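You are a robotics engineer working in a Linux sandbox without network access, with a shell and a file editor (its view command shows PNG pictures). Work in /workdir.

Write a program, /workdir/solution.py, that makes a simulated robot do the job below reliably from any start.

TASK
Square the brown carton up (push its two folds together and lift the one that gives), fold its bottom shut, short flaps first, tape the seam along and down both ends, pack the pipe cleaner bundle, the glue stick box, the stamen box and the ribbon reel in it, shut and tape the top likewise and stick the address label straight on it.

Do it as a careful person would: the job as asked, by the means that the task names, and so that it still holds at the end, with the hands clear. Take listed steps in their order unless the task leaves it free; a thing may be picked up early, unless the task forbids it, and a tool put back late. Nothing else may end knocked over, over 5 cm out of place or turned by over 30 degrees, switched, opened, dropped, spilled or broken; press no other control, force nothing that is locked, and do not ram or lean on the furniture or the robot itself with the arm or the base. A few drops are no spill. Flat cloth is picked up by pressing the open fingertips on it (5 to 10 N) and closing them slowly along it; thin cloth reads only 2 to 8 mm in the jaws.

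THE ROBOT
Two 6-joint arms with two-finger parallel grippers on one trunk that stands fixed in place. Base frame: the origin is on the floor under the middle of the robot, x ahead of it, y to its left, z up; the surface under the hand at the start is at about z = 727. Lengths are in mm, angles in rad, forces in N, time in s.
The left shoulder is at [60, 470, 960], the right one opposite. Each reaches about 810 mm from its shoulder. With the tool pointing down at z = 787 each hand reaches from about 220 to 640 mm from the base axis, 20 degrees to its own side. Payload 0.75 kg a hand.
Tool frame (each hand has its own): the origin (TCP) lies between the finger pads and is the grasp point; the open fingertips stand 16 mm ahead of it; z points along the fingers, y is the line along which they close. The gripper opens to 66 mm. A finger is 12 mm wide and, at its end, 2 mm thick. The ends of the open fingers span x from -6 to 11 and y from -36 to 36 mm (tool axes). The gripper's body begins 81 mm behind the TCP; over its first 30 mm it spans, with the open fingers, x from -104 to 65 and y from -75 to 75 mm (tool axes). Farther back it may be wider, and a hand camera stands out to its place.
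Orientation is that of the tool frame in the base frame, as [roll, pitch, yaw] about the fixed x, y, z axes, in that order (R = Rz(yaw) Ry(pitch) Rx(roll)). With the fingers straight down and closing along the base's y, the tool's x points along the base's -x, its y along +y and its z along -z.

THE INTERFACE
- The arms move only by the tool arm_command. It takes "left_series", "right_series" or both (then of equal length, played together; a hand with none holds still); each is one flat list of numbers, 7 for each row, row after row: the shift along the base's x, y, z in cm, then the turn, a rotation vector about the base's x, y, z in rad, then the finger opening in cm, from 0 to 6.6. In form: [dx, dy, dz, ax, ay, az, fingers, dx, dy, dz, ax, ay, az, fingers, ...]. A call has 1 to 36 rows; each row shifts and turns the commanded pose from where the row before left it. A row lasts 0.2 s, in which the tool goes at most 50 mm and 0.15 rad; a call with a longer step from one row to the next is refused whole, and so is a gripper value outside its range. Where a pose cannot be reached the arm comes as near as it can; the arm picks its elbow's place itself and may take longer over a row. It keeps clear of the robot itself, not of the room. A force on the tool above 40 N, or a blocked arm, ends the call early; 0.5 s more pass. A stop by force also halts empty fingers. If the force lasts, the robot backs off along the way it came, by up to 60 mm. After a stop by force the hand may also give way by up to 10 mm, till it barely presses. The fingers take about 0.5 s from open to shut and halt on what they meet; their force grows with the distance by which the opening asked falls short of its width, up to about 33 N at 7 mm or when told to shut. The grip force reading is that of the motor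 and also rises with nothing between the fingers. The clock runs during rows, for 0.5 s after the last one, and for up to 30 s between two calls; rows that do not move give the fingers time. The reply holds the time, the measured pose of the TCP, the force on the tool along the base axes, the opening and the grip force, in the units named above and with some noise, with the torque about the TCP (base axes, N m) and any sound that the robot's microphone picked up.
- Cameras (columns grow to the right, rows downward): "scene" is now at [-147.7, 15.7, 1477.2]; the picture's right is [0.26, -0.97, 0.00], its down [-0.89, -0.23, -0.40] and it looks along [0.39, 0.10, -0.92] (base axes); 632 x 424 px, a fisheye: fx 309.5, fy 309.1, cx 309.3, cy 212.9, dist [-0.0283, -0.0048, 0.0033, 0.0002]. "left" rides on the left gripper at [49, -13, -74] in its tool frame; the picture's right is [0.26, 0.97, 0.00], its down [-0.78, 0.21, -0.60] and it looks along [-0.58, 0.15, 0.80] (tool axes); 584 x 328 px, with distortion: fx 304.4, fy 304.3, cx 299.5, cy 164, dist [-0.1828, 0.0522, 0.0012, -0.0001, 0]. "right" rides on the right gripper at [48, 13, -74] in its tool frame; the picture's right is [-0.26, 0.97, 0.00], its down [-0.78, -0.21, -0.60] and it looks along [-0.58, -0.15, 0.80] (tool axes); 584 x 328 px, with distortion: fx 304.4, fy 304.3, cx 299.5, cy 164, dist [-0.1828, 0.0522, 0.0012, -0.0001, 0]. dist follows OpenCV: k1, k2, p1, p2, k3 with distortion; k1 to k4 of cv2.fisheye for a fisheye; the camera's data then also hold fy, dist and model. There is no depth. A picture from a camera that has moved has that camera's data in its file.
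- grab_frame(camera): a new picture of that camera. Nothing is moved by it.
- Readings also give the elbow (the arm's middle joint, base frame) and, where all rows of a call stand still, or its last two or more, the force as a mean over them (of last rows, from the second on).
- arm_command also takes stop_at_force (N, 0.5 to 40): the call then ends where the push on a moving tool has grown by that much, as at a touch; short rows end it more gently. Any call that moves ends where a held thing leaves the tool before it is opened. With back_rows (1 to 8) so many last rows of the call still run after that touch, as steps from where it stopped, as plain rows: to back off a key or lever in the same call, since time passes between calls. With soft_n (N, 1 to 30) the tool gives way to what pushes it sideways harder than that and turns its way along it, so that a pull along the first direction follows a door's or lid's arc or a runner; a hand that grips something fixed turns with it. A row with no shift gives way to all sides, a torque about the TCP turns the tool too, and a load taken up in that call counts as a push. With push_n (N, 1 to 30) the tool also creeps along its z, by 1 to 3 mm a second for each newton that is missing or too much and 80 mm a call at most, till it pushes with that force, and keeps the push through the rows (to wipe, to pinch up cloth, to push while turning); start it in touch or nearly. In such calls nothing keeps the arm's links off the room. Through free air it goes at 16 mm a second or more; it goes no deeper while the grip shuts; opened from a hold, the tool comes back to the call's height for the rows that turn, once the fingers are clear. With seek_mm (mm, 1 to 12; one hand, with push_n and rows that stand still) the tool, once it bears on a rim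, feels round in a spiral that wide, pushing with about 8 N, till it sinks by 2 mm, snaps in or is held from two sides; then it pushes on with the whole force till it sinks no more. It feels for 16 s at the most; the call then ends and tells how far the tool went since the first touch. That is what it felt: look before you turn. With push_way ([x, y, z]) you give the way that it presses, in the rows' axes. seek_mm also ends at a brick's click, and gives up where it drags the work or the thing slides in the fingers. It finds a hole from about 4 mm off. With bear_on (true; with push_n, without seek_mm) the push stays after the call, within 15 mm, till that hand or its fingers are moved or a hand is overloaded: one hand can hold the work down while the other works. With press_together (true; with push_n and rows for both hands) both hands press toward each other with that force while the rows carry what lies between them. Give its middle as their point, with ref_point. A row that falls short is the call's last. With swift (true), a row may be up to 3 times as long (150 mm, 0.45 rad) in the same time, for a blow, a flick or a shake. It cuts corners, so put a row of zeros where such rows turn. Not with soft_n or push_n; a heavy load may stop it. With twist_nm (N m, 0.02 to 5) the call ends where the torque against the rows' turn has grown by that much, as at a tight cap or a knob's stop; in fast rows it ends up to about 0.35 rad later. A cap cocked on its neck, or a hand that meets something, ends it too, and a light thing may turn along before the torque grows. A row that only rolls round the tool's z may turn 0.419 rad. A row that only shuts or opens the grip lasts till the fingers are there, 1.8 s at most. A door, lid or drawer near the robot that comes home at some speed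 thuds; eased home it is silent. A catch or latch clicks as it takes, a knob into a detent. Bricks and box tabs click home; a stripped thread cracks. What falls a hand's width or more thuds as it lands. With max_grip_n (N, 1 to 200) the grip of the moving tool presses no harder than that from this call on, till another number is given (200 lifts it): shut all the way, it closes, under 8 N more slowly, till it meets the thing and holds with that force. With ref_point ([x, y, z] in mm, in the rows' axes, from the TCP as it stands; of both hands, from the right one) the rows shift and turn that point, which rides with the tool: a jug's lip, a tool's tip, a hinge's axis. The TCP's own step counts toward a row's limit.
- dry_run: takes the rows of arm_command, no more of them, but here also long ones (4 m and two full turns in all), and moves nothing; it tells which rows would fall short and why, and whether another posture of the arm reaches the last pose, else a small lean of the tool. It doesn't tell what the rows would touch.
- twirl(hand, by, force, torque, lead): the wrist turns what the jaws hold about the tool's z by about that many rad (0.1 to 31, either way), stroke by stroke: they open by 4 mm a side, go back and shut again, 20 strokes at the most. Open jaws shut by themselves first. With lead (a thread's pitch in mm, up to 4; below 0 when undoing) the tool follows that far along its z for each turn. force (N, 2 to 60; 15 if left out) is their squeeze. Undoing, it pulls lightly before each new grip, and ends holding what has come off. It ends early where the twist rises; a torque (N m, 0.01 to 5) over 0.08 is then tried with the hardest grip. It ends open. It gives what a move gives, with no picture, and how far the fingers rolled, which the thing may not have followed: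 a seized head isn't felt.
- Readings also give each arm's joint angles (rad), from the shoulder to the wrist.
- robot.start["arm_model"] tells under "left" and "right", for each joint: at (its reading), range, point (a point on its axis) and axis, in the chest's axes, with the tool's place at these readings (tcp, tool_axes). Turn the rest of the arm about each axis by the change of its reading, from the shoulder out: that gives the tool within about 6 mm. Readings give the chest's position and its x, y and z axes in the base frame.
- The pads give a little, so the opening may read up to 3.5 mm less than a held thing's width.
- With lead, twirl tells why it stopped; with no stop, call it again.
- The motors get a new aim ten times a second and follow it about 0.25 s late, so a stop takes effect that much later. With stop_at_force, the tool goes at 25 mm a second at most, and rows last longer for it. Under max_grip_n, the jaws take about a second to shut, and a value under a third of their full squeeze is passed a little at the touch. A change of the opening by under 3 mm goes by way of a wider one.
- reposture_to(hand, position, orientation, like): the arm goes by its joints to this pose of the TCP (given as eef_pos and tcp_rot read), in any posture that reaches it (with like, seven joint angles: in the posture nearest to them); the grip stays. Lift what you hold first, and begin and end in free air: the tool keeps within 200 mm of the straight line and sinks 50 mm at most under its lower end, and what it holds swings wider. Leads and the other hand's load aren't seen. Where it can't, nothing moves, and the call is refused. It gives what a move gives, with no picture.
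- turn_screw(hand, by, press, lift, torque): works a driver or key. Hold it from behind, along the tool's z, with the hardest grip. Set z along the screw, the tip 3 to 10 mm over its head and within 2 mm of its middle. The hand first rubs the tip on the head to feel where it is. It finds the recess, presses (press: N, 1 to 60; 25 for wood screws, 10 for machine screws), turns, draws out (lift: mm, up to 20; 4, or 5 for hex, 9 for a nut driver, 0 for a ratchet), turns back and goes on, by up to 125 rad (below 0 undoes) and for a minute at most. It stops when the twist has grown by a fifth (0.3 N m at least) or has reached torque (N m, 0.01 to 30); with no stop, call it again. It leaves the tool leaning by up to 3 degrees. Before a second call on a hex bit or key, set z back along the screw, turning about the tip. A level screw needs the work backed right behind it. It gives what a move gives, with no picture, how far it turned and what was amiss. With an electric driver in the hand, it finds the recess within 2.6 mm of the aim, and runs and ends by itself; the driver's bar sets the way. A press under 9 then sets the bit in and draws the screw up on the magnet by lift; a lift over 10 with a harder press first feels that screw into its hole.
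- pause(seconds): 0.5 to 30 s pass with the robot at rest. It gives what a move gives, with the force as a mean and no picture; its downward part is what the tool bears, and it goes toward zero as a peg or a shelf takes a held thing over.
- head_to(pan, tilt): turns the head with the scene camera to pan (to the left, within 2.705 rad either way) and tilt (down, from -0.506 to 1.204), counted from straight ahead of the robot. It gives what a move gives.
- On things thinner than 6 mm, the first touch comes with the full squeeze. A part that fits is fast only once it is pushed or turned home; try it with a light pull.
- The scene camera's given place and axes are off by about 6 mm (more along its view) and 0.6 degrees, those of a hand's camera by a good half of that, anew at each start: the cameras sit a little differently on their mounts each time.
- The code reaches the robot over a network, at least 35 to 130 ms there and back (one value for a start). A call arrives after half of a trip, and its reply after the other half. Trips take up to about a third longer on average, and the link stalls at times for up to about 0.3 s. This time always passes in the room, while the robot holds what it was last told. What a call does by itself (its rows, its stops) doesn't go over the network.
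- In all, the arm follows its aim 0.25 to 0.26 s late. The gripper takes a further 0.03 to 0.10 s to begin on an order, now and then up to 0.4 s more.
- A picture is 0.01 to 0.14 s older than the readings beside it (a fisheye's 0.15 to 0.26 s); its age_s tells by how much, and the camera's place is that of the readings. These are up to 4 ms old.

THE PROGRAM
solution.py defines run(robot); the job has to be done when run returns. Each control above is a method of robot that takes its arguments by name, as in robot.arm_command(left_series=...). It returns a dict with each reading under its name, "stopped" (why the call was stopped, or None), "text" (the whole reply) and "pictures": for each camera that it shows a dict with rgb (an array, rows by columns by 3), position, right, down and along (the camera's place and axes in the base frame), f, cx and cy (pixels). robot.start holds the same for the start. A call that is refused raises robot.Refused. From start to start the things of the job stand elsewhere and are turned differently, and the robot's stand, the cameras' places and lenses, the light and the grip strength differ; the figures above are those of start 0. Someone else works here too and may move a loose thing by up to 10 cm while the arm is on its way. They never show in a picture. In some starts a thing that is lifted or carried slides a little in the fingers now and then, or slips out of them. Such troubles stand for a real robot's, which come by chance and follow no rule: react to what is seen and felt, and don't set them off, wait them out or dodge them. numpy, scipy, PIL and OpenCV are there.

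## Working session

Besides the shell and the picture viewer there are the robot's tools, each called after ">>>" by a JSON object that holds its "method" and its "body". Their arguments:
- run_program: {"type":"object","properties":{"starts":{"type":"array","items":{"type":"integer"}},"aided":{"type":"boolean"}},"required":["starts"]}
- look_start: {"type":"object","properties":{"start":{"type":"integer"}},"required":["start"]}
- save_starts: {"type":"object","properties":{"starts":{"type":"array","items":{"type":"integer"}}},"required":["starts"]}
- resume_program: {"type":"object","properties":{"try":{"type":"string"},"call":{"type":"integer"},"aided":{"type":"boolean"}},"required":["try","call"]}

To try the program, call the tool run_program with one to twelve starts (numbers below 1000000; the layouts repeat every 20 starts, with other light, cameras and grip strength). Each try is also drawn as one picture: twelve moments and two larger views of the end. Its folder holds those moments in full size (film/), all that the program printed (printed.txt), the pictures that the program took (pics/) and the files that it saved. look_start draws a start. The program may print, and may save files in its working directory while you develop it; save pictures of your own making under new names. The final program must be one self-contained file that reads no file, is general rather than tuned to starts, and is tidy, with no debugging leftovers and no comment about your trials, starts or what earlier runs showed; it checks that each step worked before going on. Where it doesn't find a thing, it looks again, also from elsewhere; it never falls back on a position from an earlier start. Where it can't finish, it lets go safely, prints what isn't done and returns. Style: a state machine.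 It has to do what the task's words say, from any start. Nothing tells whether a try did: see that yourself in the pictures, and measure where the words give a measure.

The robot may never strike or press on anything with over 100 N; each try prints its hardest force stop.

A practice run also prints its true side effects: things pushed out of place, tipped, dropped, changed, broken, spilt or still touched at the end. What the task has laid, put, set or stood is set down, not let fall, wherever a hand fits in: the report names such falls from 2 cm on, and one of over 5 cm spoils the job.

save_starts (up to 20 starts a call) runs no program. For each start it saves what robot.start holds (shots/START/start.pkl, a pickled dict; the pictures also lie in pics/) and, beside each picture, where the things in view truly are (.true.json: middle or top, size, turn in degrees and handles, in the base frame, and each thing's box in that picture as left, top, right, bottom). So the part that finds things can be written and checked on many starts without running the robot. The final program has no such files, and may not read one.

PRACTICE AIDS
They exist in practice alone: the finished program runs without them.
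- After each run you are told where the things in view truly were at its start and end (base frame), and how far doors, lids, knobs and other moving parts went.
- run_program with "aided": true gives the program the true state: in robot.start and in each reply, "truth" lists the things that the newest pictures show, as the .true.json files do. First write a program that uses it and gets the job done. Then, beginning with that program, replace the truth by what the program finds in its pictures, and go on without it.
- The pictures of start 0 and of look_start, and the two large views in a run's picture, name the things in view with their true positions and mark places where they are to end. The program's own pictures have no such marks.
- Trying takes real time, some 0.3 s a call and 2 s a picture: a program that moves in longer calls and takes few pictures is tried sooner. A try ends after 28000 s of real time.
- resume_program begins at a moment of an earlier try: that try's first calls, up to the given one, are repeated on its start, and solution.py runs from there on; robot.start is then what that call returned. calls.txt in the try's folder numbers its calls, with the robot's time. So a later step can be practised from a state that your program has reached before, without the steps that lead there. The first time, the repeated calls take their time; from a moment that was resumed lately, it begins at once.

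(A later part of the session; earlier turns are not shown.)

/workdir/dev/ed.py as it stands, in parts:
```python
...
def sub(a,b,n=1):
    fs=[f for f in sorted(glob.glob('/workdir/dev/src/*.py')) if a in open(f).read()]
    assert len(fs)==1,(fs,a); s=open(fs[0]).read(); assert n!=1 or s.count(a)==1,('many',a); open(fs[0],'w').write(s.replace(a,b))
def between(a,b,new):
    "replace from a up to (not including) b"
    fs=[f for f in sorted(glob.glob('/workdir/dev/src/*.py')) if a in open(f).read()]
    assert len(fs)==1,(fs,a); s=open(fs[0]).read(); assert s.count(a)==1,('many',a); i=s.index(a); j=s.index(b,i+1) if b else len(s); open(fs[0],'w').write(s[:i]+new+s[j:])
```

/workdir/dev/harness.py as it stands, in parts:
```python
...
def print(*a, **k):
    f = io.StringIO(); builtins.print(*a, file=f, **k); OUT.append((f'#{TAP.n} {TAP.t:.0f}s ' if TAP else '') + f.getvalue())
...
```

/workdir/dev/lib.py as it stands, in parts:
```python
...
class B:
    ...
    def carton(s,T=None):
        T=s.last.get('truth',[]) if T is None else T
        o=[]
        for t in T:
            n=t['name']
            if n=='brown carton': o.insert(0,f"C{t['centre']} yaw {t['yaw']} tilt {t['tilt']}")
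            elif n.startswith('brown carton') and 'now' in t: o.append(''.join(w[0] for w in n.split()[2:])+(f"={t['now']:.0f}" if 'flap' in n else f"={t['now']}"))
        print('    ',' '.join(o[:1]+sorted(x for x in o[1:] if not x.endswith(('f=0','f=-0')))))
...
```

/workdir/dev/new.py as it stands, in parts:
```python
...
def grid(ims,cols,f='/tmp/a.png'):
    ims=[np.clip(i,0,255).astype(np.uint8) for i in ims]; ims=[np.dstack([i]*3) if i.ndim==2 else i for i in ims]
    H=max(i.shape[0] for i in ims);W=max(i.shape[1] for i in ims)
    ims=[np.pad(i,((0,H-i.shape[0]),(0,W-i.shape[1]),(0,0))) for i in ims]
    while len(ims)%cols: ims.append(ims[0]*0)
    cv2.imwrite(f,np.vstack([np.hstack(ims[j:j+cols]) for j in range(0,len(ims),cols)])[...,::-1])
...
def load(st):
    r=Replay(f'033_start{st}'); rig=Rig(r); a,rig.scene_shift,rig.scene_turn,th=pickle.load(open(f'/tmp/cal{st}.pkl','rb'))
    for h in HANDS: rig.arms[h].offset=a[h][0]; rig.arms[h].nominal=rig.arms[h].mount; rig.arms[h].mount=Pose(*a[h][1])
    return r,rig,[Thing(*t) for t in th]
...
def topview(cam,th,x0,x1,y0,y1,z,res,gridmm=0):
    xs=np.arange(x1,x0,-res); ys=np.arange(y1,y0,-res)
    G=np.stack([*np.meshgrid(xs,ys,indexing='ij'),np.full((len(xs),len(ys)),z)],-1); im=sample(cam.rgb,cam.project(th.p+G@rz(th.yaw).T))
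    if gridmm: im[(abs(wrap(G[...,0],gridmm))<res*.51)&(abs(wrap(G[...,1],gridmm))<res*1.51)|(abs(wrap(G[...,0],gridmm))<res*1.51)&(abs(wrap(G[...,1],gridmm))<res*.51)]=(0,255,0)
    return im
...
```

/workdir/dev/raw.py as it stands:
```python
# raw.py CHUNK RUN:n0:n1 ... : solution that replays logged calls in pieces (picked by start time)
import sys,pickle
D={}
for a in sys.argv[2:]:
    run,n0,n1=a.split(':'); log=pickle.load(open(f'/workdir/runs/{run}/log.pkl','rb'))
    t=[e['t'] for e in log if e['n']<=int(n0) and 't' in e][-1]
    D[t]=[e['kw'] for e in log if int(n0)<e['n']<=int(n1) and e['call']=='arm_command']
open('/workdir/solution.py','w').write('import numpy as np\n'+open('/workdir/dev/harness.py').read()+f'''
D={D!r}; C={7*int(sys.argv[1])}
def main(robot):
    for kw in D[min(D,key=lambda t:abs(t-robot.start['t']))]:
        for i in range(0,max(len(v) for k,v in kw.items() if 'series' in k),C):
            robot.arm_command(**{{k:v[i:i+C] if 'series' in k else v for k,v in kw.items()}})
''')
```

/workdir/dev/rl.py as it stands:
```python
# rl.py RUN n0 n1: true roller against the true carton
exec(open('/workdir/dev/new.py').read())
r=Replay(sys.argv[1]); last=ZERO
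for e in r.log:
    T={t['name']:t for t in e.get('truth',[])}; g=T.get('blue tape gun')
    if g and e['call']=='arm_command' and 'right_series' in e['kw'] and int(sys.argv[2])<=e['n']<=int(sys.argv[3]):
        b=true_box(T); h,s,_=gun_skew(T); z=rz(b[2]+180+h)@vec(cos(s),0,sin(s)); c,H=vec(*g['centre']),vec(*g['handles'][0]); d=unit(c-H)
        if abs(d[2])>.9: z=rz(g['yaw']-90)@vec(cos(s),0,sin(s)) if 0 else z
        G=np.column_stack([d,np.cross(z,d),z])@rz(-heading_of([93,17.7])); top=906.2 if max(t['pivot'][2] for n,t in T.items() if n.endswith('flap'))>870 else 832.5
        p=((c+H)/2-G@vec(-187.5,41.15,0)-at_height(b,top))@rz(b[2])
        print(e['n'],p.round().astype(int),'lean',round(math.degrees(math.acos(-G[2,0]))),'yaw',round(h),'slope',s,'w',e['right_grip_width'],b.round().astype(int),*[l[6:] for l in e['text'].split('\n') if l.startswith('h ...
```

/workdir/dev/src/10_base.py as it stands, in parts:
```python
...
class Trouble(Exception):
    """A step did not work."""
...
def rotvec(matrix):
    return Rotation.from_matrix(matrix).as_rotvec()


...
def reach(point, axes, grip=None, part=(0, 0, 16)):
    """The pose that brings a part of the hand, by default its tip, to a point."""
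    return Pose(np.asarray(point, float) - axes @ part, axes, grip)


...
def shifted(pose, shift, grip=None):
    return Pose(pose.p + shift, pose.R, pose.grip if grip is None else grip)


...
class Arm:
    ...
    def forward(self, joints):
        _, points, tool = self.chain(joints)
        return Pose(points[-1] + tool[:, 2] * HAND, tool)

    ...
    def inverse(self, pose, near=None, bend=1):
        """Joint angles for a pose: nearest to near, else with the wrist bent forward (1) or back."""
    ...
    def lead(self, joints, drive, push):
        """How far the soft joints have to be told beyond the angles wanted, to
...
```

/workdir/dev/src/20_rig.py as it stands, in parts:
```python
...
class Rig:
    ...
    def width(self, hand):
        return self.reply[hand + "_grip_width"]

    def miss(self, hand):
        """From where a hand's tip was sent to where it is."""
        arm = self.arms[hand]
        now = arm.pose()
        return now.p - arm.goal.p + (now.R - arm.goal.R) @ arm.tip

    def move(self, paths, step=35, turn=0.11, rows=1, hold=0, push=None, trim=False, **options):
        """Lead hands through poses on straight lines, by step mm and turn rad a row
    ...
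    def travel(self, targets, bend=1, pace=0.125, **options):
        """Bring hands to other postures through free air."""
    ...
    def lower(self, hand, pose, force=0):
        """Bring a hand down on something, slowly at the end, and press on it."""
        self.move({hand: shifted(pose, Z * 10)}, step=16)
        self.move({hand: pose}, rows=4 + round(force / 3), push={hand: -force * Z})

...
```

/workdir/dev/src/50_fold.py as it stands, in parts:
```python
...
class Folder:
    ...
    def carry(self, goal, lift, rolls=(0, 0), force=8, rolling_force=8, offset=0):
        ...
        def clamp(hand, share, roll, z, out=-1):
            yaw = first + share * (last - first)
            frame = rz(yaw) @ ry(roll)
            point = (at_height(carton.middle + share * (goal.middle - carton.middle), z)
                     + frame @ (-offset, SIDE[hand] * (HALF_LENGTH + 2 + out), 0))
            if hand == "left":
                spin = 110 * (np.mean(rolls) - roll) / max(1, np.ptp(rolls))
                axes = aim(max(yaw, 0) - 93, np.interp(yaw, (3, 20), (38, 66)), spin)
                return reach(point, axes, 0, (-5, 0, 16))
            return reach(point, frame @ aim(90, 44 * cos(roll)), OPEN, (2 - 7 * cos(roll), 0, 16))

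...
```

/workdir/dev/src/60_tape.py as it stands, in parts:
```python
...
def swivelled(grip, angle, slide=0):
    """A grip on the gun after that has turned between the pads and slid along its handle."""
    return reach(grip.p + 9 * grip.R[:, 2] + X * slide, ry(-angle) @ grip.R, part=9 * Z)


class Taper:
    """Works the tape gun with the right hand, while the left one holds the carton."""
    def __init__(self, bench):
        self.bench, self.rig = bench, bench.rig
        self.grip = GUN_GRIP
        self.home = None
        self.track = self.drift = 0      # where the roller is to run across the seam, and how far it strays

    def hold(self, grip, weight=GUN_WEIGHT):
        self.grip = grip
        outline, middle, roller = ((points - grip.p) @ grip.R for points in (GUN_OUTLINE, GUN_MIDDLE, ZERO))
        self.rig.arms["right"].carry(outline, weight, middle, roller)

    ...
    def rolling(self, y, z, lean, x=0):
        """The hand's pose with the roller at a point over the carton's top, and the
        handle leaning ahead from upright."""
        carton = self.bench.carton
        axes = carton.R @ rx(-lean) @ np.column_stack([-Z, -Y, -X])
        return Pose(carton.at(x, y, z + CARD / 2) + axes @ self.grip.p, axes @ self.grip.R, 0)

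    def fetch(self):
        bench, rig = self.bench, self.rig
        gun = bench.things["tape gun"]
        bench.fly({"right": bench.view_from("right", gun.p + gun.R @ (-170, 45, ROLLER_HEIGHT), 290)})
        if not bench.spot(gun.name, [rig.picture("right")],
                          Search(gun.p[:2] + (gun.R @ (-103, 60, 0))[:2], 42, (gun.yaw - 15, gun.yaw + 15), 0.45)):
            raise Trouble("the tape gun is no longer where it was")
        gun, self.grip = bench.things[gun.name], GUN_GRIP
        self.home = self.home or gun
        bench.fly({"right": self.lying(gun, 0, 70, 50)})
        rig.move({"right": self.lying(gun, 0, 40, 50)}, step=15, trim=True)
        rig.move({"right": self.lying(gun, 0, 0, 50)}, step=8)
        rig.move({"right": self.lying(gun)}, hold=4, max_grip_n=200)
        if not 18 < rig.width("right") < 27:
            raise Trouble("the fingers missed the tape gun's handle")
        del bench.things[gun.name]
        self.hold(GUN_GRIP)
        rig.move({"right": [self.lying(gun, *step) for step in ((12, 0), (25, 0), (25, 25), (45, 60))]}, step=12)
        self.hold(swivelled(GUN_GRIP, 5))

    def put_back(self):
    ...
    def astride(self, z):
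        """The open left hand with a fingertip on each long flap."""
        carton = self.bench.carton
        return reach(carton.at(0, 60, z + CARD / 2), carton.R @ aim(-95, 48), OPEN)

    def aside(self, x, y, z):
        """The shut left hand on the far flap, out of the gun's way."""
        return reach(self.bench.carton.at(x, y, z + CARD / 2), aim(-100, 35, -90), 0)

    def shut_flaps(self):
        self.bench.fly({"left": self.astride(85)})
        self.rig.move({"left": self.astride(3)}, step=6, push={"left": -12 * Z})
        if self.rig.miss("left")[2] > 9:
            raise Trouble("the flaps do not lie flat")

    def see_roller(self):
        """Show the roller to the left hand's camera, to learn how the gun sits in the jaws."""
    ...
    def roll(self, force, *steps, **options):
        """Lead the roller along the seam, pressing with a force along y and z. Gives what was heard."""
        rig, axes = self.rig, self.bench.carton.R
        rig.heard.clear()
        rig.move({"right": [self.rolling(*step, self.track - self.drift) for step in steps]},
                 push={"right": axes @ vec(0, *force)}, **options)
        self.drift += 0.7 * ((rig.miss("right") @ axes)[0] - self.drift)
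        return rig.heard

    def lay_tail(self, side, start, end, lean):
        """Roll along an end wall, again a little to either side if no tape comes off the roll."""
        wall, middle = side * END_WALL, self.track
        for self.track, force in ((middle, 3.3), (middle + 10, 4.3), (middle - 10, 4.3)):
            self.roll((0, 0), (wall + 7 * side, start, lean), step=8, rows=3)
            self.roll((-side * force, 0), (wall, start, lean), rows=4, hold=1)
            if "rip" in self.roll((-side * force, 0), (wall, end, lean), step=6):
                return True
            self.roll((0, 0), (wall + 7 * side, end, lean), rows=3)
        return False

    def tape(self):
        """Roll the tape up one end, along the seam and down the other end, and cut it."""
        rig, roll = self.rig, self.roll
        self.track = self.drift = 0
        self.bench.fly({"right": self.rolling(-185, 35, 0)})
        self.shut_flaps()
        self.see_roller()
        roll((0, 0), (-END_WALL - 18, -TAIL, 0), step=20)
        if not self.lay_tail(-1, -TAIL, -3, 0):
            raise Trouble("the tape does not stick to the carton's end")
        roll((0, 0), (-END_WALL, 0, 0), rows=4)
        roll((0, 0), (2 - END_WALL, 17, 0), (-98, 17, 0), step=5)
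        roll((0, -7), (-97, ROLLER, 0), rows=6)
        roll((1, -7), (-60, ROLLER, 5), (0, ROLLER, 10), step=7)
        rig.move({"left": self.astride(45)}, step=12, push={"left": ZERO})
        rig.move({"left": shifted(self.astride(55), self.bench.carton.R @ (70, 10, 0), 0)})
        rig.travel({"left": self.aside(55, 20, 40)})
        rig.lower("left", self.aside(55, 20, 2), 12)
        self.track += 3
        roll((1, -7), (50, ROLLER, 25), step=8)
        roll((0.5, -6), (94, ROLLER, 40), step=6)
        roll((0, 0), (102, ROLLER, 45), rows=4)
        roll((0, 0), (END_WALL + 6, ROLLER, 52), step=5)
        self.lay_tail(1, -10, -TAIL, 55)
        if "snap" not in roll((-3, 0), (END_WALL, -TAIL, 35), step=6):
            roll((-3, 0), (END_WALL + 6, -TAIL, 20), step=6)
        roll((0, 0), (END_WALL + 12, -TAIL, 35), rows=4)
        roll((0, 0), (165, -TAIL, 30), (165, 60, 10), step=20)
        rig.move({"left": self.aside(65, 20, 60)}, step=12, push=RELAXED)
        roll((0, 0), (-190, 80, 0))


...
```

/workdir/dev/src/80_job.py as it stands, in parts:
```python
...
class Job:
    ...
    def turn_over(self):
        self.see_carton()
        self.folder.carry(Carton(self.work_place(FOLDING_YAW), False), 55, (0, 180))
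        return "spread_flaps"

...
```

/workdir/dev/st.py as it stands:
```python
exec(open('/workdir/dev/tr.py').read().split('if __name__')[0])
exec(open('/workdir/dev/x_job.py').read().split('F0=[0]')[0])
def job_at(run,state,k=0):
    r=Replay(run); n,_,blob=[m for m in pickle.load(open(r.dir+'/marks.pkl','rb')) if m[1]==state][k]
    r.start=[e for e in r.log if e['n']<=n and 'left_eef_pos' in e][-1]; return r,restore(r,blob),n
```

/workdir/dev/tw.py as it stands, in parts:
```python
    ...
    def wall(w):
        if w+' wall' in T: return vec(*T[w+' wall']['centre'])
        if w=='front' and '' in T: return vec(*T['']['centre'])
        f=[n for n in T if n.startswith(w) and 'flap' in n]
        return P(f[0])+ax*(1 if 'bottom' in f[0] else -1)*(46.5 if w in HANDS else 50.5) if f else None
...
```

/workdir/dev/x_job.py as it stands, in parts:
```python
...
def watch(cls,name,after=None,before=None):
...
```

```bash
cd /workdir/dev; cat ed.py; python3 - <<'E'
exec(open('ed.py').read())
sub("""            return reach(point, frame @ aim(90, 44 * cos(roll)), OPEN, (2 - 7 * cos(roll), 0, 16))""",
"""            pitch = np.interp(roll, (0, 90, 180), (38, 0, -18))
            return reach(point, frame @ aim(90, pitch), OPEN - offset / 3, (1 - 6 * cos(roll), 0, 16))""")
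sub("False), 55, (0, 180))","False), 55, (180, 0))")
E
bash mk 2>&1 | tail -22
```

```text
import glob
def sub(a,b,n=1):
    fs=[f for f in sorted(glob.glob('/workdir/dev/src/*.py')) if a in open(f).read()]
    assert len(fs)==1,(fs,a); s=open(fs[0]).read(); assert n!=1 or s.count(a)==1,('many',a); open(fs[0],'w').write(s.replace(a,b))
def between(a,b,new):
    "replace from a up to (not including) b"
    fs=[f for f in sorted(glob.glob('/workdir/dev/src/*.py')) if a in open(f).read()]
    assert len(fs)==1,(fs,a); s=open(fs[0]).read(); assert s.count(a)==1,('many',a); i=s.index(a); j=s.index(b,i+1) if b else len(s); open(fs[0],'w').write(s[:i]+new+s[j:])
0: t=982 ...... carry164:r-leaf=-17.1 carry165:r-leaf=-13.4 pick71:r-plat=-1.0 carry177:r-leaf=-1.9 fetch50:r-leaf=-0.7 peel193:l-plat=1.4
1: t=938 ... pick62:r-ribb=0.3
2: t=1010 ...... carry164:r-leaf=-17.1 carry165:r-leaf=-13.4 pick71:r-plat=-9.7 carry177:r-leaf=-1.9 fetch50:r-leaf=-0.7 peel193:l-plat=0.9
3: t=917 ...
4: t=404 .. FAIL turn_over: the left arm would run into a joint's stop move:131<carry:174<turn_over:205 carry174:r-tape=-4.9 carry176:r-tape=-5.2 carry177:r-tape=-5.1 fetch64:rjump=-0.9 put_back69:rjump=-0.9
5: t=905 ... square129:l-pipe=0.6
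6: t=938 ...... shift109:l-labe=-5.7 peel193:l-plat=0.7
7: t=912 ....
8: t=374  FAIL turn_over: the left arm would run into a joint's stop move:131<carry:174<turn_over:205 fetch64:rjump=-0.6
9: t=983 ....... carry164:r-leaf=-17.1 carry165:r-leaf=-13.4 pick62:r-glue=1.7 carry177:r-leaf=-1.9 fetch50:r-leaf=-0.7 peel190:l-plat=0.9 peel193:l-plat=-0.3
10: t=951 ...... peel190:l-plat=1.8 peel193:l-plat=-0.4
11: t=407 .. FAIL turn_over: the left arm would run into a joint's stop move:131<carry:174<turn_over:205 fetch64:rjump=-1.0 put_back69:rjump=-0.8
12: t=936 .... shift112:rjump=-1.5 pick62:l-labe=1.8
13: t=937 .....
14: t=891 ..
15: t=932 .... carry177:r-tape=0.4
16: t=386 . FAIL turn_over: the left arm would run into a joint's stop move:131<carry:174<turn_over:205 fetch64:rjump=-0.6
17: t=916 ...
18: t=886 ..
19: t=386 . FAIL turn_over: the left arm would run into a joint's stop move:131<carry:174<turn_over:205 square112:l-pipe=0.9 square113:l-pipe=0.7 carry176:r-tape=2.0 carry177:r-tape=0.4
```

```bash
cd /workdir/dev; ./pr 043_start3 170 | sed -n '/== fetch_gun/,$p' | head -60 | tr -s ' '
```

```text
#133 325s == fetch_gun -> tape bbf=48 fbf=48 lbf=87 lw=90 rbf=87
#134 325s fit [ 361. -200. 45.5] err [-2.1 -1.8 0.9] 0.38 [50, 46, 81, 83]
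#142 346s roller [ 6.3 -26.5 31.4] true [ 16.2 -23. 32.7] miss [ 6.3 -1.5 3.4] F [ 5. -2. -2.] box [ 1.1 1.8 -0.9]
#144 348s roller [ 1.9 -153.7 38.4] true [ 5.8 -151.9 38.4] miss [ 1.9 -3.7 3.4] F [-4. 3. -6.] box [ 1.1 1.8 -0.9]
#144 348s grip [ 0.2 0. -0.8] -7.1
#145 350s roller [ 2.2 -141.5 -50.2] true [ 6.3 -136.4 -49. ] miss [ 2.2 -2.3 4.8] F [-1. 1. -2.] box [ 1.1 1.8 -0.9]
#146 351s roller [ -0.1 -129.6 -54.3] true [ 5.4 -126.2 -53.6] miss [ 1.5 -1.3 0.7] F [ 5. -4. -4.] box [ 1.1 1.8 -0.9]
#147 353s roller [ -0.8 -116.7 -54.7] true [ 2.8 -120.7 -56.1] miss [0.7 4.6 0.3] F [ 4. -7. -2.] box [ 1.1 1.8 -0.9]
#148 355s roller [ -3. -115.4 -3.6] true [ -0.1 -119.9 -5.1] miss [-2. 5.9 -0.6] F [ 1. -4. -6.] box [ 1.1 1.8 -0.9]
#149 356s roller [ -0.3 -129.5 -1.5] true [ 3.7 -127.5 -2.3] miss [-1.5 -1.2 1.5] F [-4. 3. -6.] box [ 1.1 1.8 -0.9]
#150 358s roller [ 13.6 -132. -51.3] true [ 18.5 -131.5 -52.5] miss [ 2.2 -3.8 3.7] F [ 1. -1. -3.] box [ 1.1 1.8 -0.9]
#151 360s roller [ 8.8 -111.9 -56.3] true [ 14.7 -119. -58.4] miss [-0. 9.4 -1.3] F [ 4. -6. -4.] box [ 1.1 1.8 -0.9]
#152 362s roller [ 8. -108.1 -4.3] true [ 12.9 -119.3 -7.4] miss [-1.7 13.1 -1.3] F [ 0. -4. -7.] box [ 1.1 1.8 -0.9]
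#153 364s roller [ 11.3 -128.9 -0.7] true [ 16.2 -129. -3.2] miss [ 0.2 -0.6 2.3] F [-3. 2. -6.] box [ 1.1 1.8 -0.9]
#154 366s roller [ -7.7 -130.4 -54.1] true [ -2.3 -128.5 -55.6] miss [ 2.1 -2.2 0.9] F [ 5. -2. -4.] box [ 1.1 1.8 -0.9]
#155 368s roller [ -11.1 -111.3 -55.6] true [ -6. -120.2 -60.2] miss [ 0.3 10. -0.6] F [ 5. -7. -4.] box [ 1.1 1.8 -0.9]
#156 370s roller [ -12.4 -107.8 -5.6] true [ -6.3 -120.9 -10.7] miss [-1.8 13.5 -2.6] F [ 1. -4. -7.] box [ 1.1 1.8 -0.9]
#157 371s roller [ -9.1 -127.6 -1.1] true [ -3.5 -127.4 -5.2] miss [-0.2 0.7 1.9] F [-4. 2. -6.] box [ 1.1 1.8 -0.9]
#157 371s == tape -> None bbf=90 fbf=90 lbf=90 lw=90 rbf=90
#157 371s tape: the tape does not stick to the carton's end
#173 406s fit [ 360.5 -198. 44.2] err [ 2.5 -3.7 0.5] 0.34 [90, 90, 90, 90]
#173 406s == check_tape -> None bbf=53 fbf=53 lbf=87 lw=90 rbf=87 rw=90
#173 406s check_tape: the tape does not cover the seam
#180 414s fit [ 357.5 -196.5 44.5] err [-0.5 -2.2 0.7] 0.4 [54, 52, 83, 85]
#180 414s == turn_for_taping -> fetch_gun bbf=53 fbf=53 lbf=87 lw=90 rbf=87 rw=90
#182 423s spot tape gun True 1 [-0.6 0.1 0.4] 0.95
#187 436s == fetch_gun -> tape bbf=53 fbf=53 lbf=87 lw=90 rw=90
#188 436s fit [ 357.5 -196.5 44.5] err [-0.5 -2.2 0.7] 0.41 [54, 52, 83, 85]
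#194 456s roller [ 2.8 -25.6 30.1] true [ 12.7 -22.7 31. ] miss [ 2.8 -0.6 2.1] F [ 5. -2. -2.] box [-1.5 0.2 -0.7]
#196 458s roller [ 0.8 -151.4 34.9] true [ 4.4 -149. 35.1] miss [ 0.8 -1.4 -0.1] F [-4. 2. -7.] box [-1.5 0.2 -0.7]
#196 458s grip [ 0.3 0. -0.8] -6.8
#197 459s roller [ 2.1 -140.8 -51.7] true [ 5.7 -139.4 -52.2] miss [ 2.1 -1.6 3.3] F [ 0. 1. -3.] box [-1.5 0.2 -0.7]
#198 461s roller [ 1.8 -130.7 -55.1] true [ 5.6 -126.1 -55.5] miss [ 3.3 -2.4 -0.1] F [ 5. -3. -3.] box [-1.5 0.2 -0.7]
#199 462s roller [ -4.4 -115.8 -56.6] true [ -1.2 -117.8 -58.2] miss [-1.6 5.5 -1.6] F [ 5. -6. -3.] box [-1.5 0.2 -0.7]
#200 465s roller [ -2.3 -113.4 -5.6] true [ 2.5 -120.5 -7.6] miss [-2.5 7.8 -2.6] F [ 1. -3. -8.] box [-2.5 0.2 -0.7]
#201 466s roller [ -0.5 -127.5 -2.5] true [ 4.8 -127. -3.6] miss [-2.3 0.7 0.5] F [-3. 2. -6.] box [-1.5 0.2 -0.7]
#202 468s roller [ 14. -128.7 -52.9] true [ 17. -128. -54.2] miss [ 1.8 -0.5 2.1] F [-1. 0. -2.] box [-1.5 0.2 -0.7]
#203 469s roller [ 9.4 -110.4 -56.2] true [ 12.7 -119.3 -59.9] miss [-0. 10.8 -1.2] F [ 5. -6. -3.] box [-1.5 0.2 -0.7]
#204 472s roller [ 8.2 -105.8 -7.3] true [ 11.6 -119.4 -11.7] miss [-1.7 15.5 -4.3] F [ 1. -3. -7.] box [-2.5 0.2 -0.7]
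#205 473s roller [ 11. -128.5 -1. ] true [ 15.3 -126.6 -4.2] miss [-0.1 -0.2 2. ] F [-2. 1. -4.] box [-1.5 0.2 -0.7]
#206 475s roller [ -8.6 -129.5 -54.4] true [ -5.2 -129.2 -58.5] miss [ 1. -1.3 0.6] F [ 5. -4. -4.] box [-1.5 0.2 -0.7]
#207 477s roller [ -10.6 -110.6 -56.6] true [ -7.7 -118.2 -61.4] miss [-0. 10.7 -1.6] F [ 3. -6. -4.] box [-1.5 0.2 -0.7]
#208 479s roller [ -12.9 -108.2 -6.3] true [ -9.1 -119.8 -12.1] miss [-2.7 13. -3.3] F [ 2. -4. -8.] box [-2.5 0.2 -0.7]
#209 480s roller [ -9.4 -128.6 -2.6] true [ -6.3 -126.5 -6.9] miss [-1.3 -0.3 0.4] F [-3. 3. -6.] box [-1.5 0.2 -0.7]
#209 480s == tape -> None bbf=90 fbf=90 ftf=3 lbf=90 lw=90 rbf=90
#209 480s tape: the tape does not stick to the carton's end
#225 515s fit [ 356.5 -195. 42.5] err [ 3.7 -4.7 0.3] 0.33 [90, 90, 90, 90]
#225 515s == check_tape -> None bbf=53 fbf=53 lbf=87 lw=90 rbf=87 rw=90
#225 515s check_tape: the tape does not cover the seam
```

```bash
cd /workdir/dev; python3 - <<'E'
import pickle,glob,numpy as np
for d in sorted(glob.glob('/workdir/runs/043_*')):
    log=pickle.load(open(d+'/log.pkl','rb'))
    g=[(e['right_gripper_force'],e['right_grip_width']) for e in log if 'right_grip_width' in e and 19<e['right_grip_width']<26 and e['right_gripper_force']>19]
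    s=[e['right_gripper_force'] for e in log if e.get('right_grip_width',9)<.5]
    print(d[-8:],np.median(g,0) if g else '',np.max(g,0) if g else '',np.median(s))
E
python3 rl.py 043_start3 146 153; for s in 16 12 9; do ./pr 043_start$s 170 | sed -n '/ grip /,$p' | sed -n 4,6p | tr -s ' '; done
```

```text
_start12 [32.9 21.8] [33.7 22.4] 10.2
_start16 [33.  21.8] [33.8 22.3] 24.85
3_start3 [21. 22.] [21.7 22.6] 16.5
3_start5   25.8
3_start7   18.1
3_start9 [33.  21.8] [33.9 22.2] 24.2
146 [   4 -127  -54] lean 1 yaw 2 slope -1 w 22.0 [ 362 -198   45]
147 [   5 -121  -56] lean 2 yaw 0 slope -1 w 22.0 [ 362 -198   45]
148 [   2 -120   -5] lean 1 yaw 0 slope 0 w 22.0 [ 362 -198   45]
149 [   6 -128   -2] lean 1 yaw 0 slope -1 w 22.0 [ 362 -198   45]
150 [  21 -132  -52] lean 2 yaw -1 slope -2 w 22.0 [ 362 -198   45]
151 [  15 -119  -58] lean 2 yaw 2 slope -1 w 22.3 [ 362 -198   45]
152 [  13 -120   -7] lean 3 yaw 2 slope 0 w 22.6 [ 362 -198   45]
153 [  15 -129   -3] lean 1 yaw 2 slope -1 w 22.0 [ 362 -198   45]
#138 318s roller [ -3.1 -121.2 -55.3] true [ -5. -118.8 -57.8] miss [ 0.5 0. -0.3] F [ 5. -8. -4.] box [-4.8 -1.8 -1.2]
#139 321s TEXT ['heard: rip, rip'] 
#139 321s roller [ -4. -120.2 -5. ] true [ -5.7 -119.2 -8.1] miss [-2.6 1.1 -2. ] F [ 2. -5. -5.] box [-4.8 -1.8 -1.2]
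#143 339s roller [ -2.8 -116.7 -55.1] true [ -7.3 -113.4 -56.5] miss [ 0.4 4.6 -0.1] F [ 4. -6. -3.] box [-9. 1.1 0.4]
#144 341s roller [ -2.7 -115.8 -3.5] true [ -6.2 -112.3 -4.9] miss [-1.5 5.4 -0.5] F [ 1. -5. -7.] box [-9. 1.1 0.4]
#145 343s roller [ 0.9 -127.3 0.1] true [ -4.8 -124.6 -2.5] miss [0.2 1. 3.1] F [-3. 2. -6.] box [-9. 1.1 0.4]
#182 418s roller [ -1. -116.8 -54.2] true [ -3.1 -116.9 -54.5] miss [0.7 4.4 0.8] F [ 4. -7. -4.] box [-4.4 1.8 -0.1]
#183 420s roller [ -2.5 -116.3 -5.5] true [ -5.3 -115.5 -5.5] miss [-1.5 4.9 -2.5] F [ 1. -4. -8.] box [-4.4 1.8 -0.1]
#184 421s roller [ 1.9 -129.2 -0.7] true [ -1.5 -127.8 -1. ] miss [ 1.2 -1. 2.3] F [-3. 3. -7.] box [-4.4 1.8 -0.1]
```

```bash
cd /workdir/dev; grep -n "tape gun" -A7 src/30_things.py | head -30; ls ../runs/043_start3/pics | grep png | sed -n 25,60p | tr '\n' ' '; cat new.py | head -60
```

```text
46:    "tape gun": Shape([Part(disc(37, -103.3, 59.6), 54, 54, "blue pale slate"),
47-                       Part(oblong(130, 20, -228, 31.4), 14, 42, "blue pale slate")], 360,
48-                      [(-103, 56, 104, 114, -50, 59), (-20, 15, 66, 60, -50, 59), (-226, 32, 136, 24, -50, 47)]),
49-}
50-
51-
52-class Thing:
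53-    """A shape lying on the table at place = (x, y, yaw)."""
083_scene.png 086_scene.png 088_scene.png 104_scene.png 106_scene.png 113_scene.png 136_scene.png 143_scene.png 156_right.png 163_scene.png 173_left.png 206_scene.png 213_scene.png 215_right.png 221_scene.png 228_left.png 261_scene.png import glob,pickle,sys,os,json,time
for _f in sorted(glob.glob('/workdir/dev/src/*.py')): exec(compile(open(_f).read(),_f,'exec'))
np.set_printoptions(precision=1,suppress=True,linewidth=200)
def shot(i):
    s=pickle.load(open(f'/workdir/shots/{i}/start.pkl','rb')); T={}
    for c in ['scene','left','right']:
        for t in json.load(open(f'/workdir/shots/{i}/pics/000_{c}.true.json'))['things']: T[t['name']]=t
    return s,T
class Still:
    def __init__(s,i): s.start=shot(i)[0]
    def grab_frame(s,camera): return s.start
def grid(ims,cols,f='/tmp/a.png'):
    ims=[np.clip(i,0,255).astype(np.uint8) for i in ims]; ims=[np.dstack([i]*3) if i.ndim==2 else i for i in ims]
    H=max(i.shape[0] for i in ims);W=max(i.shape[1] for i in ims)
    ims=[np.pad(i,((0,H-i.shape[0]),(0,W-i.shape[1]),(0,0))) for i in ims]
    while len(ims)%cols: ims.append(ims[0]*0)
    cv2.imwrite(f,np.vstack([np.hstack(ims[j:j+cols]) for j in range(0,len(ims),cols)])[...,::-1])
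class Replay:
    "a recorded try; at(n) makes the rig stand as at call n"
    def __init__(s,run):
        s.dir=sorted(glob.glob(f'/workdir/runs/{run}'))[0]; s.log=pickle.load(open(s.dir+'/log.pkl','rb')); s.by={e['n']:e for e in s.log}
        s.frames=[(e['n'],e['kw']['camera']) for e in s.log if e['call']=='grab_frame']
        fs=sorted(glob.glob(s.dir+'/pics/*.png'),key=lambda f:int(os.path.basename(f).split('_')[0])); s.file=dict(zip(s.frames[::-1],fs[::-1]))
        s.file.update({(0,c):f'{s.dir}/pics/000_{c}.png' for c in('scene','left','right')}); s.start=s.full(s.log[0]) if s.log[0]['n']==0 else s.log[0]
        s.T={t['name']:t for e in s.log for t in e.get('truth',[])}
    def full(s,e): return dict(e,pictures={c:dict(P,rgb=cv2.imread(s.file[e['n'],c])[...,::-1]) for c,P in e['pics'].items()})
    def grab_frame(s,camera): return s.full(s.by[s.n])
    def at(s,rig,n):
        s.n=n; rig.take([e for e in s.log if e['n']<=n and 'left_eef_pos' in e][-1])
    def pic(s,rig,n):
        s.at(rig,n); return rig.picture(s.by[n]['kw']['camera'])
    def truth(s,n): return {t['name']:t for e in s.log if e['n']<=n for t in e.get('truth',[])}
COL=dict(brown=(150,110,70),orange=(255,140,0),slate=(60,80,120),blue=(0,90,255),pale=(150,220,255),lilac=(170,90,255),pink=(255,130,190),red=(255,0,0),white=(255,255,255),dark=(40,40,40),green=(0,150,0))
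def classes(cam): return np.array([COL[e[0]] for e in PALETTE])[cam.classes]*(.5+.5*cam.clear[...,None])
def draw(cam,things,w=3,sc=1):
    im=cv2.resize(cam.rgb,None,fx=sc,fy=sc,interpolation=cv2.INTER_CUBIC)
    def dots(U,col):
        for u in (U+.5)*sc-.5:
            if abs(u).max()<5000: cv2.circle(im,tuple(int(x*8) for x in u),8,col,-1,cv2.LINE_AA,3)
    for th in things:
        for part in th.shape.parts: dots(cam.project(th.rim(part,cam.p,count=int(30+th.radius/2.5))[0]),(255,0,0))
        dots(th.edges(cam,w)[:,3:5],(0,255,0))
    return im
def load(st):
    r=Replay(f'033_start{st}'); rig=Rig(r); a,rig.scene_shift,rig.scene_turn,th=pickle.load(open(f'/tmp/cal{st}.pkl','rb'))
    for h in HANDS: rig.arms[h].offset=a[h][0]; rig.arms[h].nominal=rig.arms[h].mount; rig.arms[h].mount=Pose(*a[h][1])
    return r,rig,[Thing(*t) for t in th]
ST=(0,1,2,4,5,7,8,9,13,14)
def topview(cam,th,x0,x1,y0,y1,z,res,gridmm=0):
    xs=np.arange(x1,x0,-res); ys=np.arange(y1,y0,-res)
    G=np.stack([*np.meshgrid(xs,ys,indexing='ij'),np.full((len(xs),len(ys)),z)],-1); im=sample(cam.rgb,cam.project(th.p+G@rz(th.yaw).T))
    if gridmm: im[(abs(wrap(G[...,0],gridmm))<res*.51)&(abs(wrap(G[...,1],gridmm))<res*1.51)|(abs(wrap(G[...,0],gridmm))<res*1.51)&(abs(wrap(G[...,1],gridmm))<res*.51)]=(0,255,0)
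    return im
def drawbox(cam,b,sc=2,half=85):
    u=cam.project(b.middle).astype(int)-half; im=cv2.resize(cam.rgb[u[1]:u[1]+2*half,u[0]:u[0]+2*half],None,fx=sc,fy=sc,interpolation=cv2.INTER_CUBIC)
    for p in (cam.project(b.top+b.lines(cam.p)[0]@b.R.T)-u+.5)*sc-.5: cv2.circle(im,tuple(int(x*8) for x in p),5,(0,255,0),-1,cv2.LINE_AA,3)
    return im
exec(open('/workdir/dev/truth.py').read())
```

```bash
cd /workdir/dev; python3 - <<'E'
exec(open('st.py').read())
r,job,n=job_at('043_start3','tape'); print(r.frames[-12:])
cam=r.pic(job.rig,128); g=job.taper.home
a=topview(cam,g,-300,30,-30,130,54,.6,20); b=r.pic(job.rig,143).rgb
grid([a,np.vstack([cam.rgb,b])],2)
E
```

```text
[(90, 'scene'), (110, 'scene'), (116, 'scene'), (128, 'right'), (134, 'scene'), (143, 'left'), (173, 'scene'), (180, 'scene'), (182, 'right'), (188, 'scene'), (195, 'left'), (225, 'scene')]
```

View /tmp/a.png

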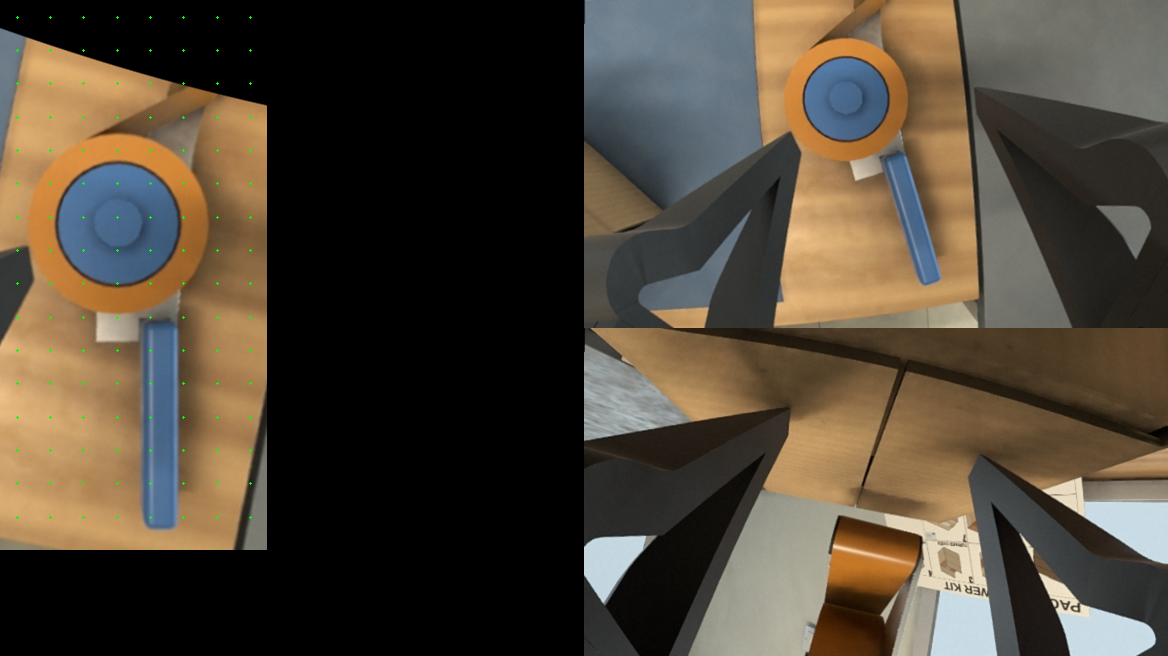

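```bash
cd /workdir/dev; python3 - <<'E'
exec(open('ed.py').read())
sub("""        return Pose(carton.at(x, y, z + CARD / 2) + axes @ self.grip.p, axes @ self.grip.R, 0)""",
"""        return Pose(carton.at(x, y, z + CARD / 2) + axes @ self.grip.p, axes @ rz(self.pry) @ self.grip.R, 0)""")
sub("""        self.home = None
""","""        self.home = None
        self.pry = 0                     # how far the handle twists in the jaws under the roller's push
""")
E
cat > x_exp.py <<'E'
def extra():
    def tape(self):
        rig, roll = self.rig, self.roll; self.track = self.drift = self.pry = 0; arm=rig.arms['right']; c=self.bench.carton
        def say():
            q=arm.inverse(arm.goal,arm.readings); d=c.R[:,1]; a,b=(arm.forward(q+arm.lead(q,0,k*d)) for k in(0,1)); comp=(b.p-a.p+(b.R-a.R)@arm.tip)@d
            print('   pry',self.pry,'w',rig.width('right'),rig.reply['right_gripper_force'],'c',round(comp,1),'F',round(arm.push@d-rig.miss('right')@d/comp,2))
        self.bench.fly({"right": self.rolling(-185, 35, 0)}); self.shut_flaps(); self.see_roller()
        roll((0, 0), (-END_WALL - 18, -TAIL, 17), step=20)
        roll((0, 0), (-END_WALL - 7, -TAIL, 17), rows=3)
        for self.pry,z in zip((0,-2,-4,-6,-8,-11,-14),range(-55,0,8)):
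            roll((4, 0), (-END_WALL, z, 17), rows=4, hold=1); say()
        self.pry=0
        roll((0, 0), (-END_WALL, 0, 10), rows=6)
        roll((0, 0), (2 - END_WALL, 17, 0), (-98, 17, 0), step=5)
        roll((0, -7), (-97, ROLLER, 0), rows=6)
        roll((1, -7), (-60, ROLLER, 5), (0, ROLLER, 10), step=7)
        rig.move({"left": self.astride(45)}, step=12, push={"left": ZERO})
        rig.move({"left": shifted(self.astride(55), self.bench.carton.R @ (70, 10, 0), 0)})
        rig.travel({"left": self.aside(55, 20, 40)})
        rig.lower("left", self.aside(55, 20, 2), 12)
        self.track += 3
        roll((1, -7), (50, ROLLER, 25), step=8)
        roll((0.5, -6), (94, ROLLER, 40), step=6); say()
        roll((0, 0), (102, ROLLER, 45), rows=4)
        roll((0, 0), (END_WALL + 6, ROLLER, 52), step=5)
        roll((0, 0), (END_WALL + 7, -10, 58), step=5); say()
        for self.pry,z in zip((0,3,6,9,12,15,18),range(-10,-60,-7)):
            roll((-4, 0), (END_WALL, z, 58), rows=4, hold=1); say()
        raise Halt
    Taper.tape=tape
E
python3 - <<'E'
exec(open('/workdir/dev/st.py').read())
r,job,n=job_at('043_start3','tape'); t=job.taper; c=job.bench.carton
for t.pry in (0,-5):
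    P=t.rolling(-121,-55,17); G=P.R@t.grip.R.T; print((P.p-G@t.grip.p-c.top)@c.R)
E
./bld from=043_start3:tape x_exp.py roll=1 fails=1 tmax=500
```

```text
[  -0.  -121.   -53.2]
[  -0.  -104.   -54.7]
resume 043_start3 133
```

>>> {"method": "resume_program", "body": {"try": "043_start3", "call": 133, "aided": true}}

```text
start 3: the program ran to its end; ended at 406 s after 41 calls; force stops 0; side effects: post carton back bottom is still touched; post gun is still touched; picture: runs/049_start3/film.png
truly, at the start (base frame, mm): brown carton middle [453.0, -197.0, 729.0], turned -94.0 degrees; pipe cleaner bundle middle [411.0, 34.0, 737.0], turned -2.0 degrees; brown carton inside top [408.0, -194.0, 805.0], turned -94.0 degrees; glue stick box middle [355.0, 89.0, 734.0], turned 0.0 degrees; stamen box middle [351.0, 151.0, 739.0], turned -8.0 degrees; ribbon reel middle [456.0, 103.0, 737.0], turned 170.0 degrees; address label middle [557.0, 93.0, 800.0], turned -92.0 degrees; brown carton left bottom flap middle [370.0, -161.0, 735.0], turned to 0.0 degrees (shut 90.0, open 0.0); brown carton front bottom flap middle [364.0, -191.0, 729.0], turned to 0.0 degrees (shut 90.0, open 0.0); brown carton left wall middle [454.0, -167.0, 735.0], turned to 2.0 degrees (shut 90.0, open 0.0); brown carton back bottom flap middle [355.0, -341.0, 738.0], turned to 0.0 degrees (shut 90.0, open 0.0); brown carton back wall middle [443.0, -346.0, 738.0], turned to 178.0 degrees (shut 90.0, open 0.0); brown carton left top flap middle [539.0, -172.0, 735.0], turned to 0.0 degrees (shut 90.0, open 0.0); brown carton front top flap middle [541.0, -202.0, 729.0], turned to 0.0 degrees (shut 90.0, open 0.0); brown carton back top flap middle [532.0, -352.0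, 738.0], turned to 0.0 degrees (shut 90.0, open 0.0); label feeder middle [595.0, 92.0, 762.0], turned -92.0 degrees
truly, at the end (base frame, mm): brown carton middle [320.0, -257.0, 853.0], turned -41.0 degrees; pipe cleaner bundle middle [411.0, 34.0, 737.0], turned -2.0 degrees; brown carton inside top [371.0, -199.0, 898.0], turned -41.0 degrees; glue stick box middle [355.0, 89.0, 734.0], turned 0.0 degrees; stamen box middle [351.0, 151.0, 739.0], turned -8.0 degrees; ribbon reel middle [456.0, 103.0, 737.0], turned 170.0 degrees; address label middle [557.0, 93.0, 800.0], turned -92.0 degrees; brown carton back bottom flap middle [397.0, -170.0, 904.0], turned to 90.3 degrees (shut 90.0, open 0.0); brown carton back wall middle [422.0, -141.0, 853.0], turned to 90.1 degrees (shut 90.0, open 0.0); brown carton left bottom flap middle [320.0, -154.0, 900.0], turned to 90.0 degrees (shut 90.0, open 0.0); blue tape gun middle [202.0, -59.0, 973.0], turned -58.0 degrees; brown carton front bottom flap middle [346.0, -228.0, 904.0], turned to 90.2 degrees (shut 90.0, open 0.0); brown carton left wall middle [291.0, -128.0, 853.0], turned to 89.9 degrees (shut 90.0, open 0.0); brown carton right bottom flap middle [423.0, -244.0, 900.0], turned to 90.0 degrees (shut 90.0, open 0.0); brown carton right wall middle [451.0, -269.0, 853.0], turned to 89.9 degrees (shut 90.0, open 0.0); brown carton left top flap middle [291.0, -128.0, 768.0], turned to 0.0 degrees (shut 90.0, open 0.0)
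truly, parts that move: brown carton left bottom flap turns from 90 (shut) to 0 (open) degrees: 0 at the start, 0 to 123.5 on the way, 90 at the end; brown carton front bottom flap turns from 90 (shut) to 0 (open) degrees: 0 at the start, -3.5 to 90.3 on the way, 90.2 at the end; brown carton left wall turns from 90 (shut) to 0 (open) degrees: 2 at the start, 2 to 135 on the way, 89.9 at the end; brown carton back bottom flap turns from 90 (shut) to 0 (open) degrees: 0 at the start, -2.5 to 90.3 on the way, 90.3 at the end; brown carton back wall turns from 90 (shut) to 0 (open) degrees: 178 at the start, 45 to 178 on the way, 90.1 at the end; brown carton left top flap turns from 90 (shut) to 0 (open) degrees: 0 at the start, 0 to 0 on the way, 0 at the end; brown carton front top flap turns from 90 (shut) to 0 (open) degrees: 0 at the start, -0.1 to 2.8 on the way, 0.3 at the end; brown carton back top flap turns from 90 (shut) to 0 (open) degrees: 0 at the start, -2.1 to 2.6 on the way, -0.6 at the end
```

```bash
cd /workdir/dev; ./pr 049 170 | grep -E "pry|TEXT|grip|rror" | tr -s ' '; python3 rl.py 049_start3 146 200
```

```text
#144 348s grip [ 1.2 0. -0.8] -7.4
#147 352s pry 0 w 22.0 20.5 c 6.7 F 3.61
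#148 354s pry -2 w 22.6 21.2 c 6.8 F 3.24
#149 356s pry -4 w 22.9 20.6 c 7.0 F 3.37
#150 357s TEXT ['heard: rip'] 
#150 357s pry -6 w 22.9 21.0 c 7.2 F 4.15
#151 359s pry -8 w 23.2 21.4 c 7.3 F 4.77
#152 361s TEXT ['heard: rip'] 
#152 361s pry -11 w 24.9 20.9 c 7.5 F 4.68
#153 362s pry -14 w 26.1 20.6 c 7.6 F 4.85
#156 369s TEXT ['heard: rip'] 
#157 373s TEXT ['heard: rip, rip, rip'] 
#158 375s TEXT ['heard: rip'] 
#163 385s TEXT ['heard: rip'] 
#164 389s TEXT ['heard: rip, rip'] 
#164 389s pry 0 w 22.0 21.1 c 7.4 F 0.46
#167 395s pry 0 w 22.0 21.0 c 6.2 F 0.5
#168 396s TEXT ['heard: rip'] 
#168 396s pry 0 w 24.1 20.6 c 6.3 F -1.61
#169 398s pry 3 w 24.6 20.8 c 6.1 F -2.02
#170 400s pry 6 w 25.8 21.1 c 5.9 F -2.17
#171 401s pry 9 w 27.0 21.0 c 5.7 F -2.58
#172 403s pry 12 w 27.3 21.6 c 5.5 F -3.23
#173 404s pry 15 w 27.8 21.3 c 5.3 F -3.48
#174 406s pry 18 w 28.1 20.8 c 5.1 F -4.28
146 [   7 -128  -53] lean 17 yaw 0 slope -2 w 22.0 [ 362 -198   45]
147 [   7 -123  -52] lean 18 yaw 0 slope -2 w 22.0 [ 360 -199   45]
148 [   4 -122  -48] lean 18 yaw 2 slope -1 w 22.6 [ 360 -200   44]
149 [   9 -121  -39] lean 18 yaw -1 slope -2 w 22.9 [ 359 -200   44]
150 [   7 -120  -32] lean 17 yaw 1 slope -1 w 22.9 [ 359 -200   44]  rip
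151 [   5 -120  -24] lean 16 yaw 2 slope 0 w 23.2 [ 359 -200   44]
152 [  -6 -122  -15] lean 16 yaw 9 slope 4 w 24.9 [ 359 -200   44]  rip
153 [ -15 -122   -7] lean 16 yaw 14 slope 7 w 26.1 [ 359 -200   44]
154 [   1 -125   -1] lean 10 yaw 1 slope 1 w 22.0 [ 360 -200   44]
155 [  -5 -101   14] lean 1 yaw 4 slope 1 w 22.0 [ 360 -200   44]
156 [ -9 -98  12] lean 1 yaw 4 slope 1 w 22.0 [ 362 -199   44]  rip
157 [-10   0  12] lean 9 yaw 4 slope 1 w 22.0 [ 362 -199   44]  rip, rip, rip
163 [-12  46  13] lean 26 yaw 2 slope 3 w 22.0 [ 362 -199   45]  rip
164 [-11  87  13] lean 41 yaw 0 slope 3 w 22.0 [ 362 -199   45]  rip, rip
165 [-9 96 12] lean 44 yaw 0 slope 2 w 22.0 [ 362 -199   45]
166 [ -7 122  10] lean 50 yaw -1 slope 1 w 22.0 [ 362 -199   45]
167 [ -8 122 -10] lean 57 yaw -2 slope 1 w 22.0 [ 362 -199   45]
168 [-14 125 -32] lean 49 yaw -10 slope -2 w 24.1 [ 362 -199   45]  rip
169 [-19 124 -35] lean 50 yaw -14 slope -4 w 24.6 [ 362 -199   45]
170 [-20 125 -41] lean 51 yaw -17 slope -6 w 25.8 [ 362 -199   45]
171 [-23 125 -46] lean 52 yaw -20 slope -8 w 27.0 [ 362 -199   45]
172 [-24 125 -47] lean 54 yaw -20 slope -9 w 27.3 [ 365 -199   46]
173 [-25 127 -49] lean 56 yaw -20 slope -10 w 27.8 [ 369 -199   48]
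174 [-24 127 -49] lean 58 yaw -20 slope -11 w 28.1 [ 371 -199   49]
```

```bash
cd /workdir/dev; python3 - <<'E'
exec(open('ed.py').read())
sub("axes @ rz(self.pry) @ self.grip.R, 0)","axes @ self.grip.R, 0)")
sub("""        self.pry = 0                     # how far the handle twists in the jaws under the roller's push
""","")
sub("""        self.hold(swivelled(GUN_GRIP, 5))
""","")
between("    def lay_tail(","    def tape(self):\n        \"\"\"Roll",'''    def press(self, side, force, z, lean):
        """Lead the roller along an end wall. Its push twists the handle in the jaws, so the
        hand then rolls on by as much as it has given way."""
        arm = self.rig.arms["right"]
        heard = self.roll((-side * force, 0), (side * END_WALL, z, lean), step=6, rows=3)
        miss, swept = [self.rig.miss("right"), arm.goal.R @ np.cross(Z, arm.tip)] @ self.bench.carton.R[:, 1]
        twist = np.clip(math.degrees(-1.4 * miss / swept), -7, 7)
        self.hold(self.grip._replace(R=self.grip.R @ rz(twist * (self.rig.width("right") < 30))))
        return heard

    def lay_tail(self, side, start, end, lean):
        """Roll along an end wall, again a little to either side if no tape comes off the roll."""
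        clear, middle, straight = side * (END_WALL + 7), self.track, self.grip
        for self.track, force in ((middle, 3.9), (middle + 10, 4.4), (middle - 10, 4.4)):
            self.roll((0, 0), (clear, start, lean), step=8, rows=3)
            for share in (0.4, 0.7, 1, 1):
                self.press(side, share * force, start, lean)
            if any(["rip" in self.press(side, force, z, lean) for z in np.linspace(start, end, 4)[1:]]):
                return True
            self.hold(straight)
            self.roll((0, 0), (clear, end, lean), rows=6)
        return False

''')
sub("""        return rig.heard
""","""        return list(rig.heard)
""")
between("        roll((0, 0), (-END_WALL - 18, -TAIL, 0), step=20)","        rig.move({\"left\": self.astride(45)}",'''        straight = self.grip
        roll((0, 0), (-END_WALL - 18, -TAIL, 15), step=20)
        if not self.lay_tail(-1, -TAIL, -3, 15):
            raise Trouble("the tape does not stick to the carton's end")
        self.hold(straight)
        roll((0, 0), (-END_WALL, 0, 15), rows=5)
        roll((0, 0), (2 - END_WALL, 17, 12), (-98, 17, 10), step=5)
        roll((0, -7), (-97, ROLLER, 10), rows=6)
        roll((1, -7), (0, ROLLER, 10), step=7)
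''')
between("        if \"snap\" not in roll(","        roll((0, 0), (165,",'''        if "snap" not in self.press(1, 3.5, -TAIL, 35):
            roll((-3, 0), (END_WALL + 6, -TAIL, 20), step=6)
        self.hold(straight)
        roll((0, 0), (END_WALL + 12, -TAIL, 35), rows=6)
''')
E
cat > x_exp.py <<'E'
def extra():
    watch(Taper,'press',lambda t,r,*a:print('   twist',np.degrees(rotvec(GUN_GRIP.R.T@t.grip.R)).round(1),a))
    f=Taper.tape
    def g(self): self.hold(GUN_GRIP); f(self)
    Taper.tape=g
E
./bld from=043_start3:tape x_exp.py roll=1 fails=1 stop=turn_over
```

```text
resume 043_start3 133
```

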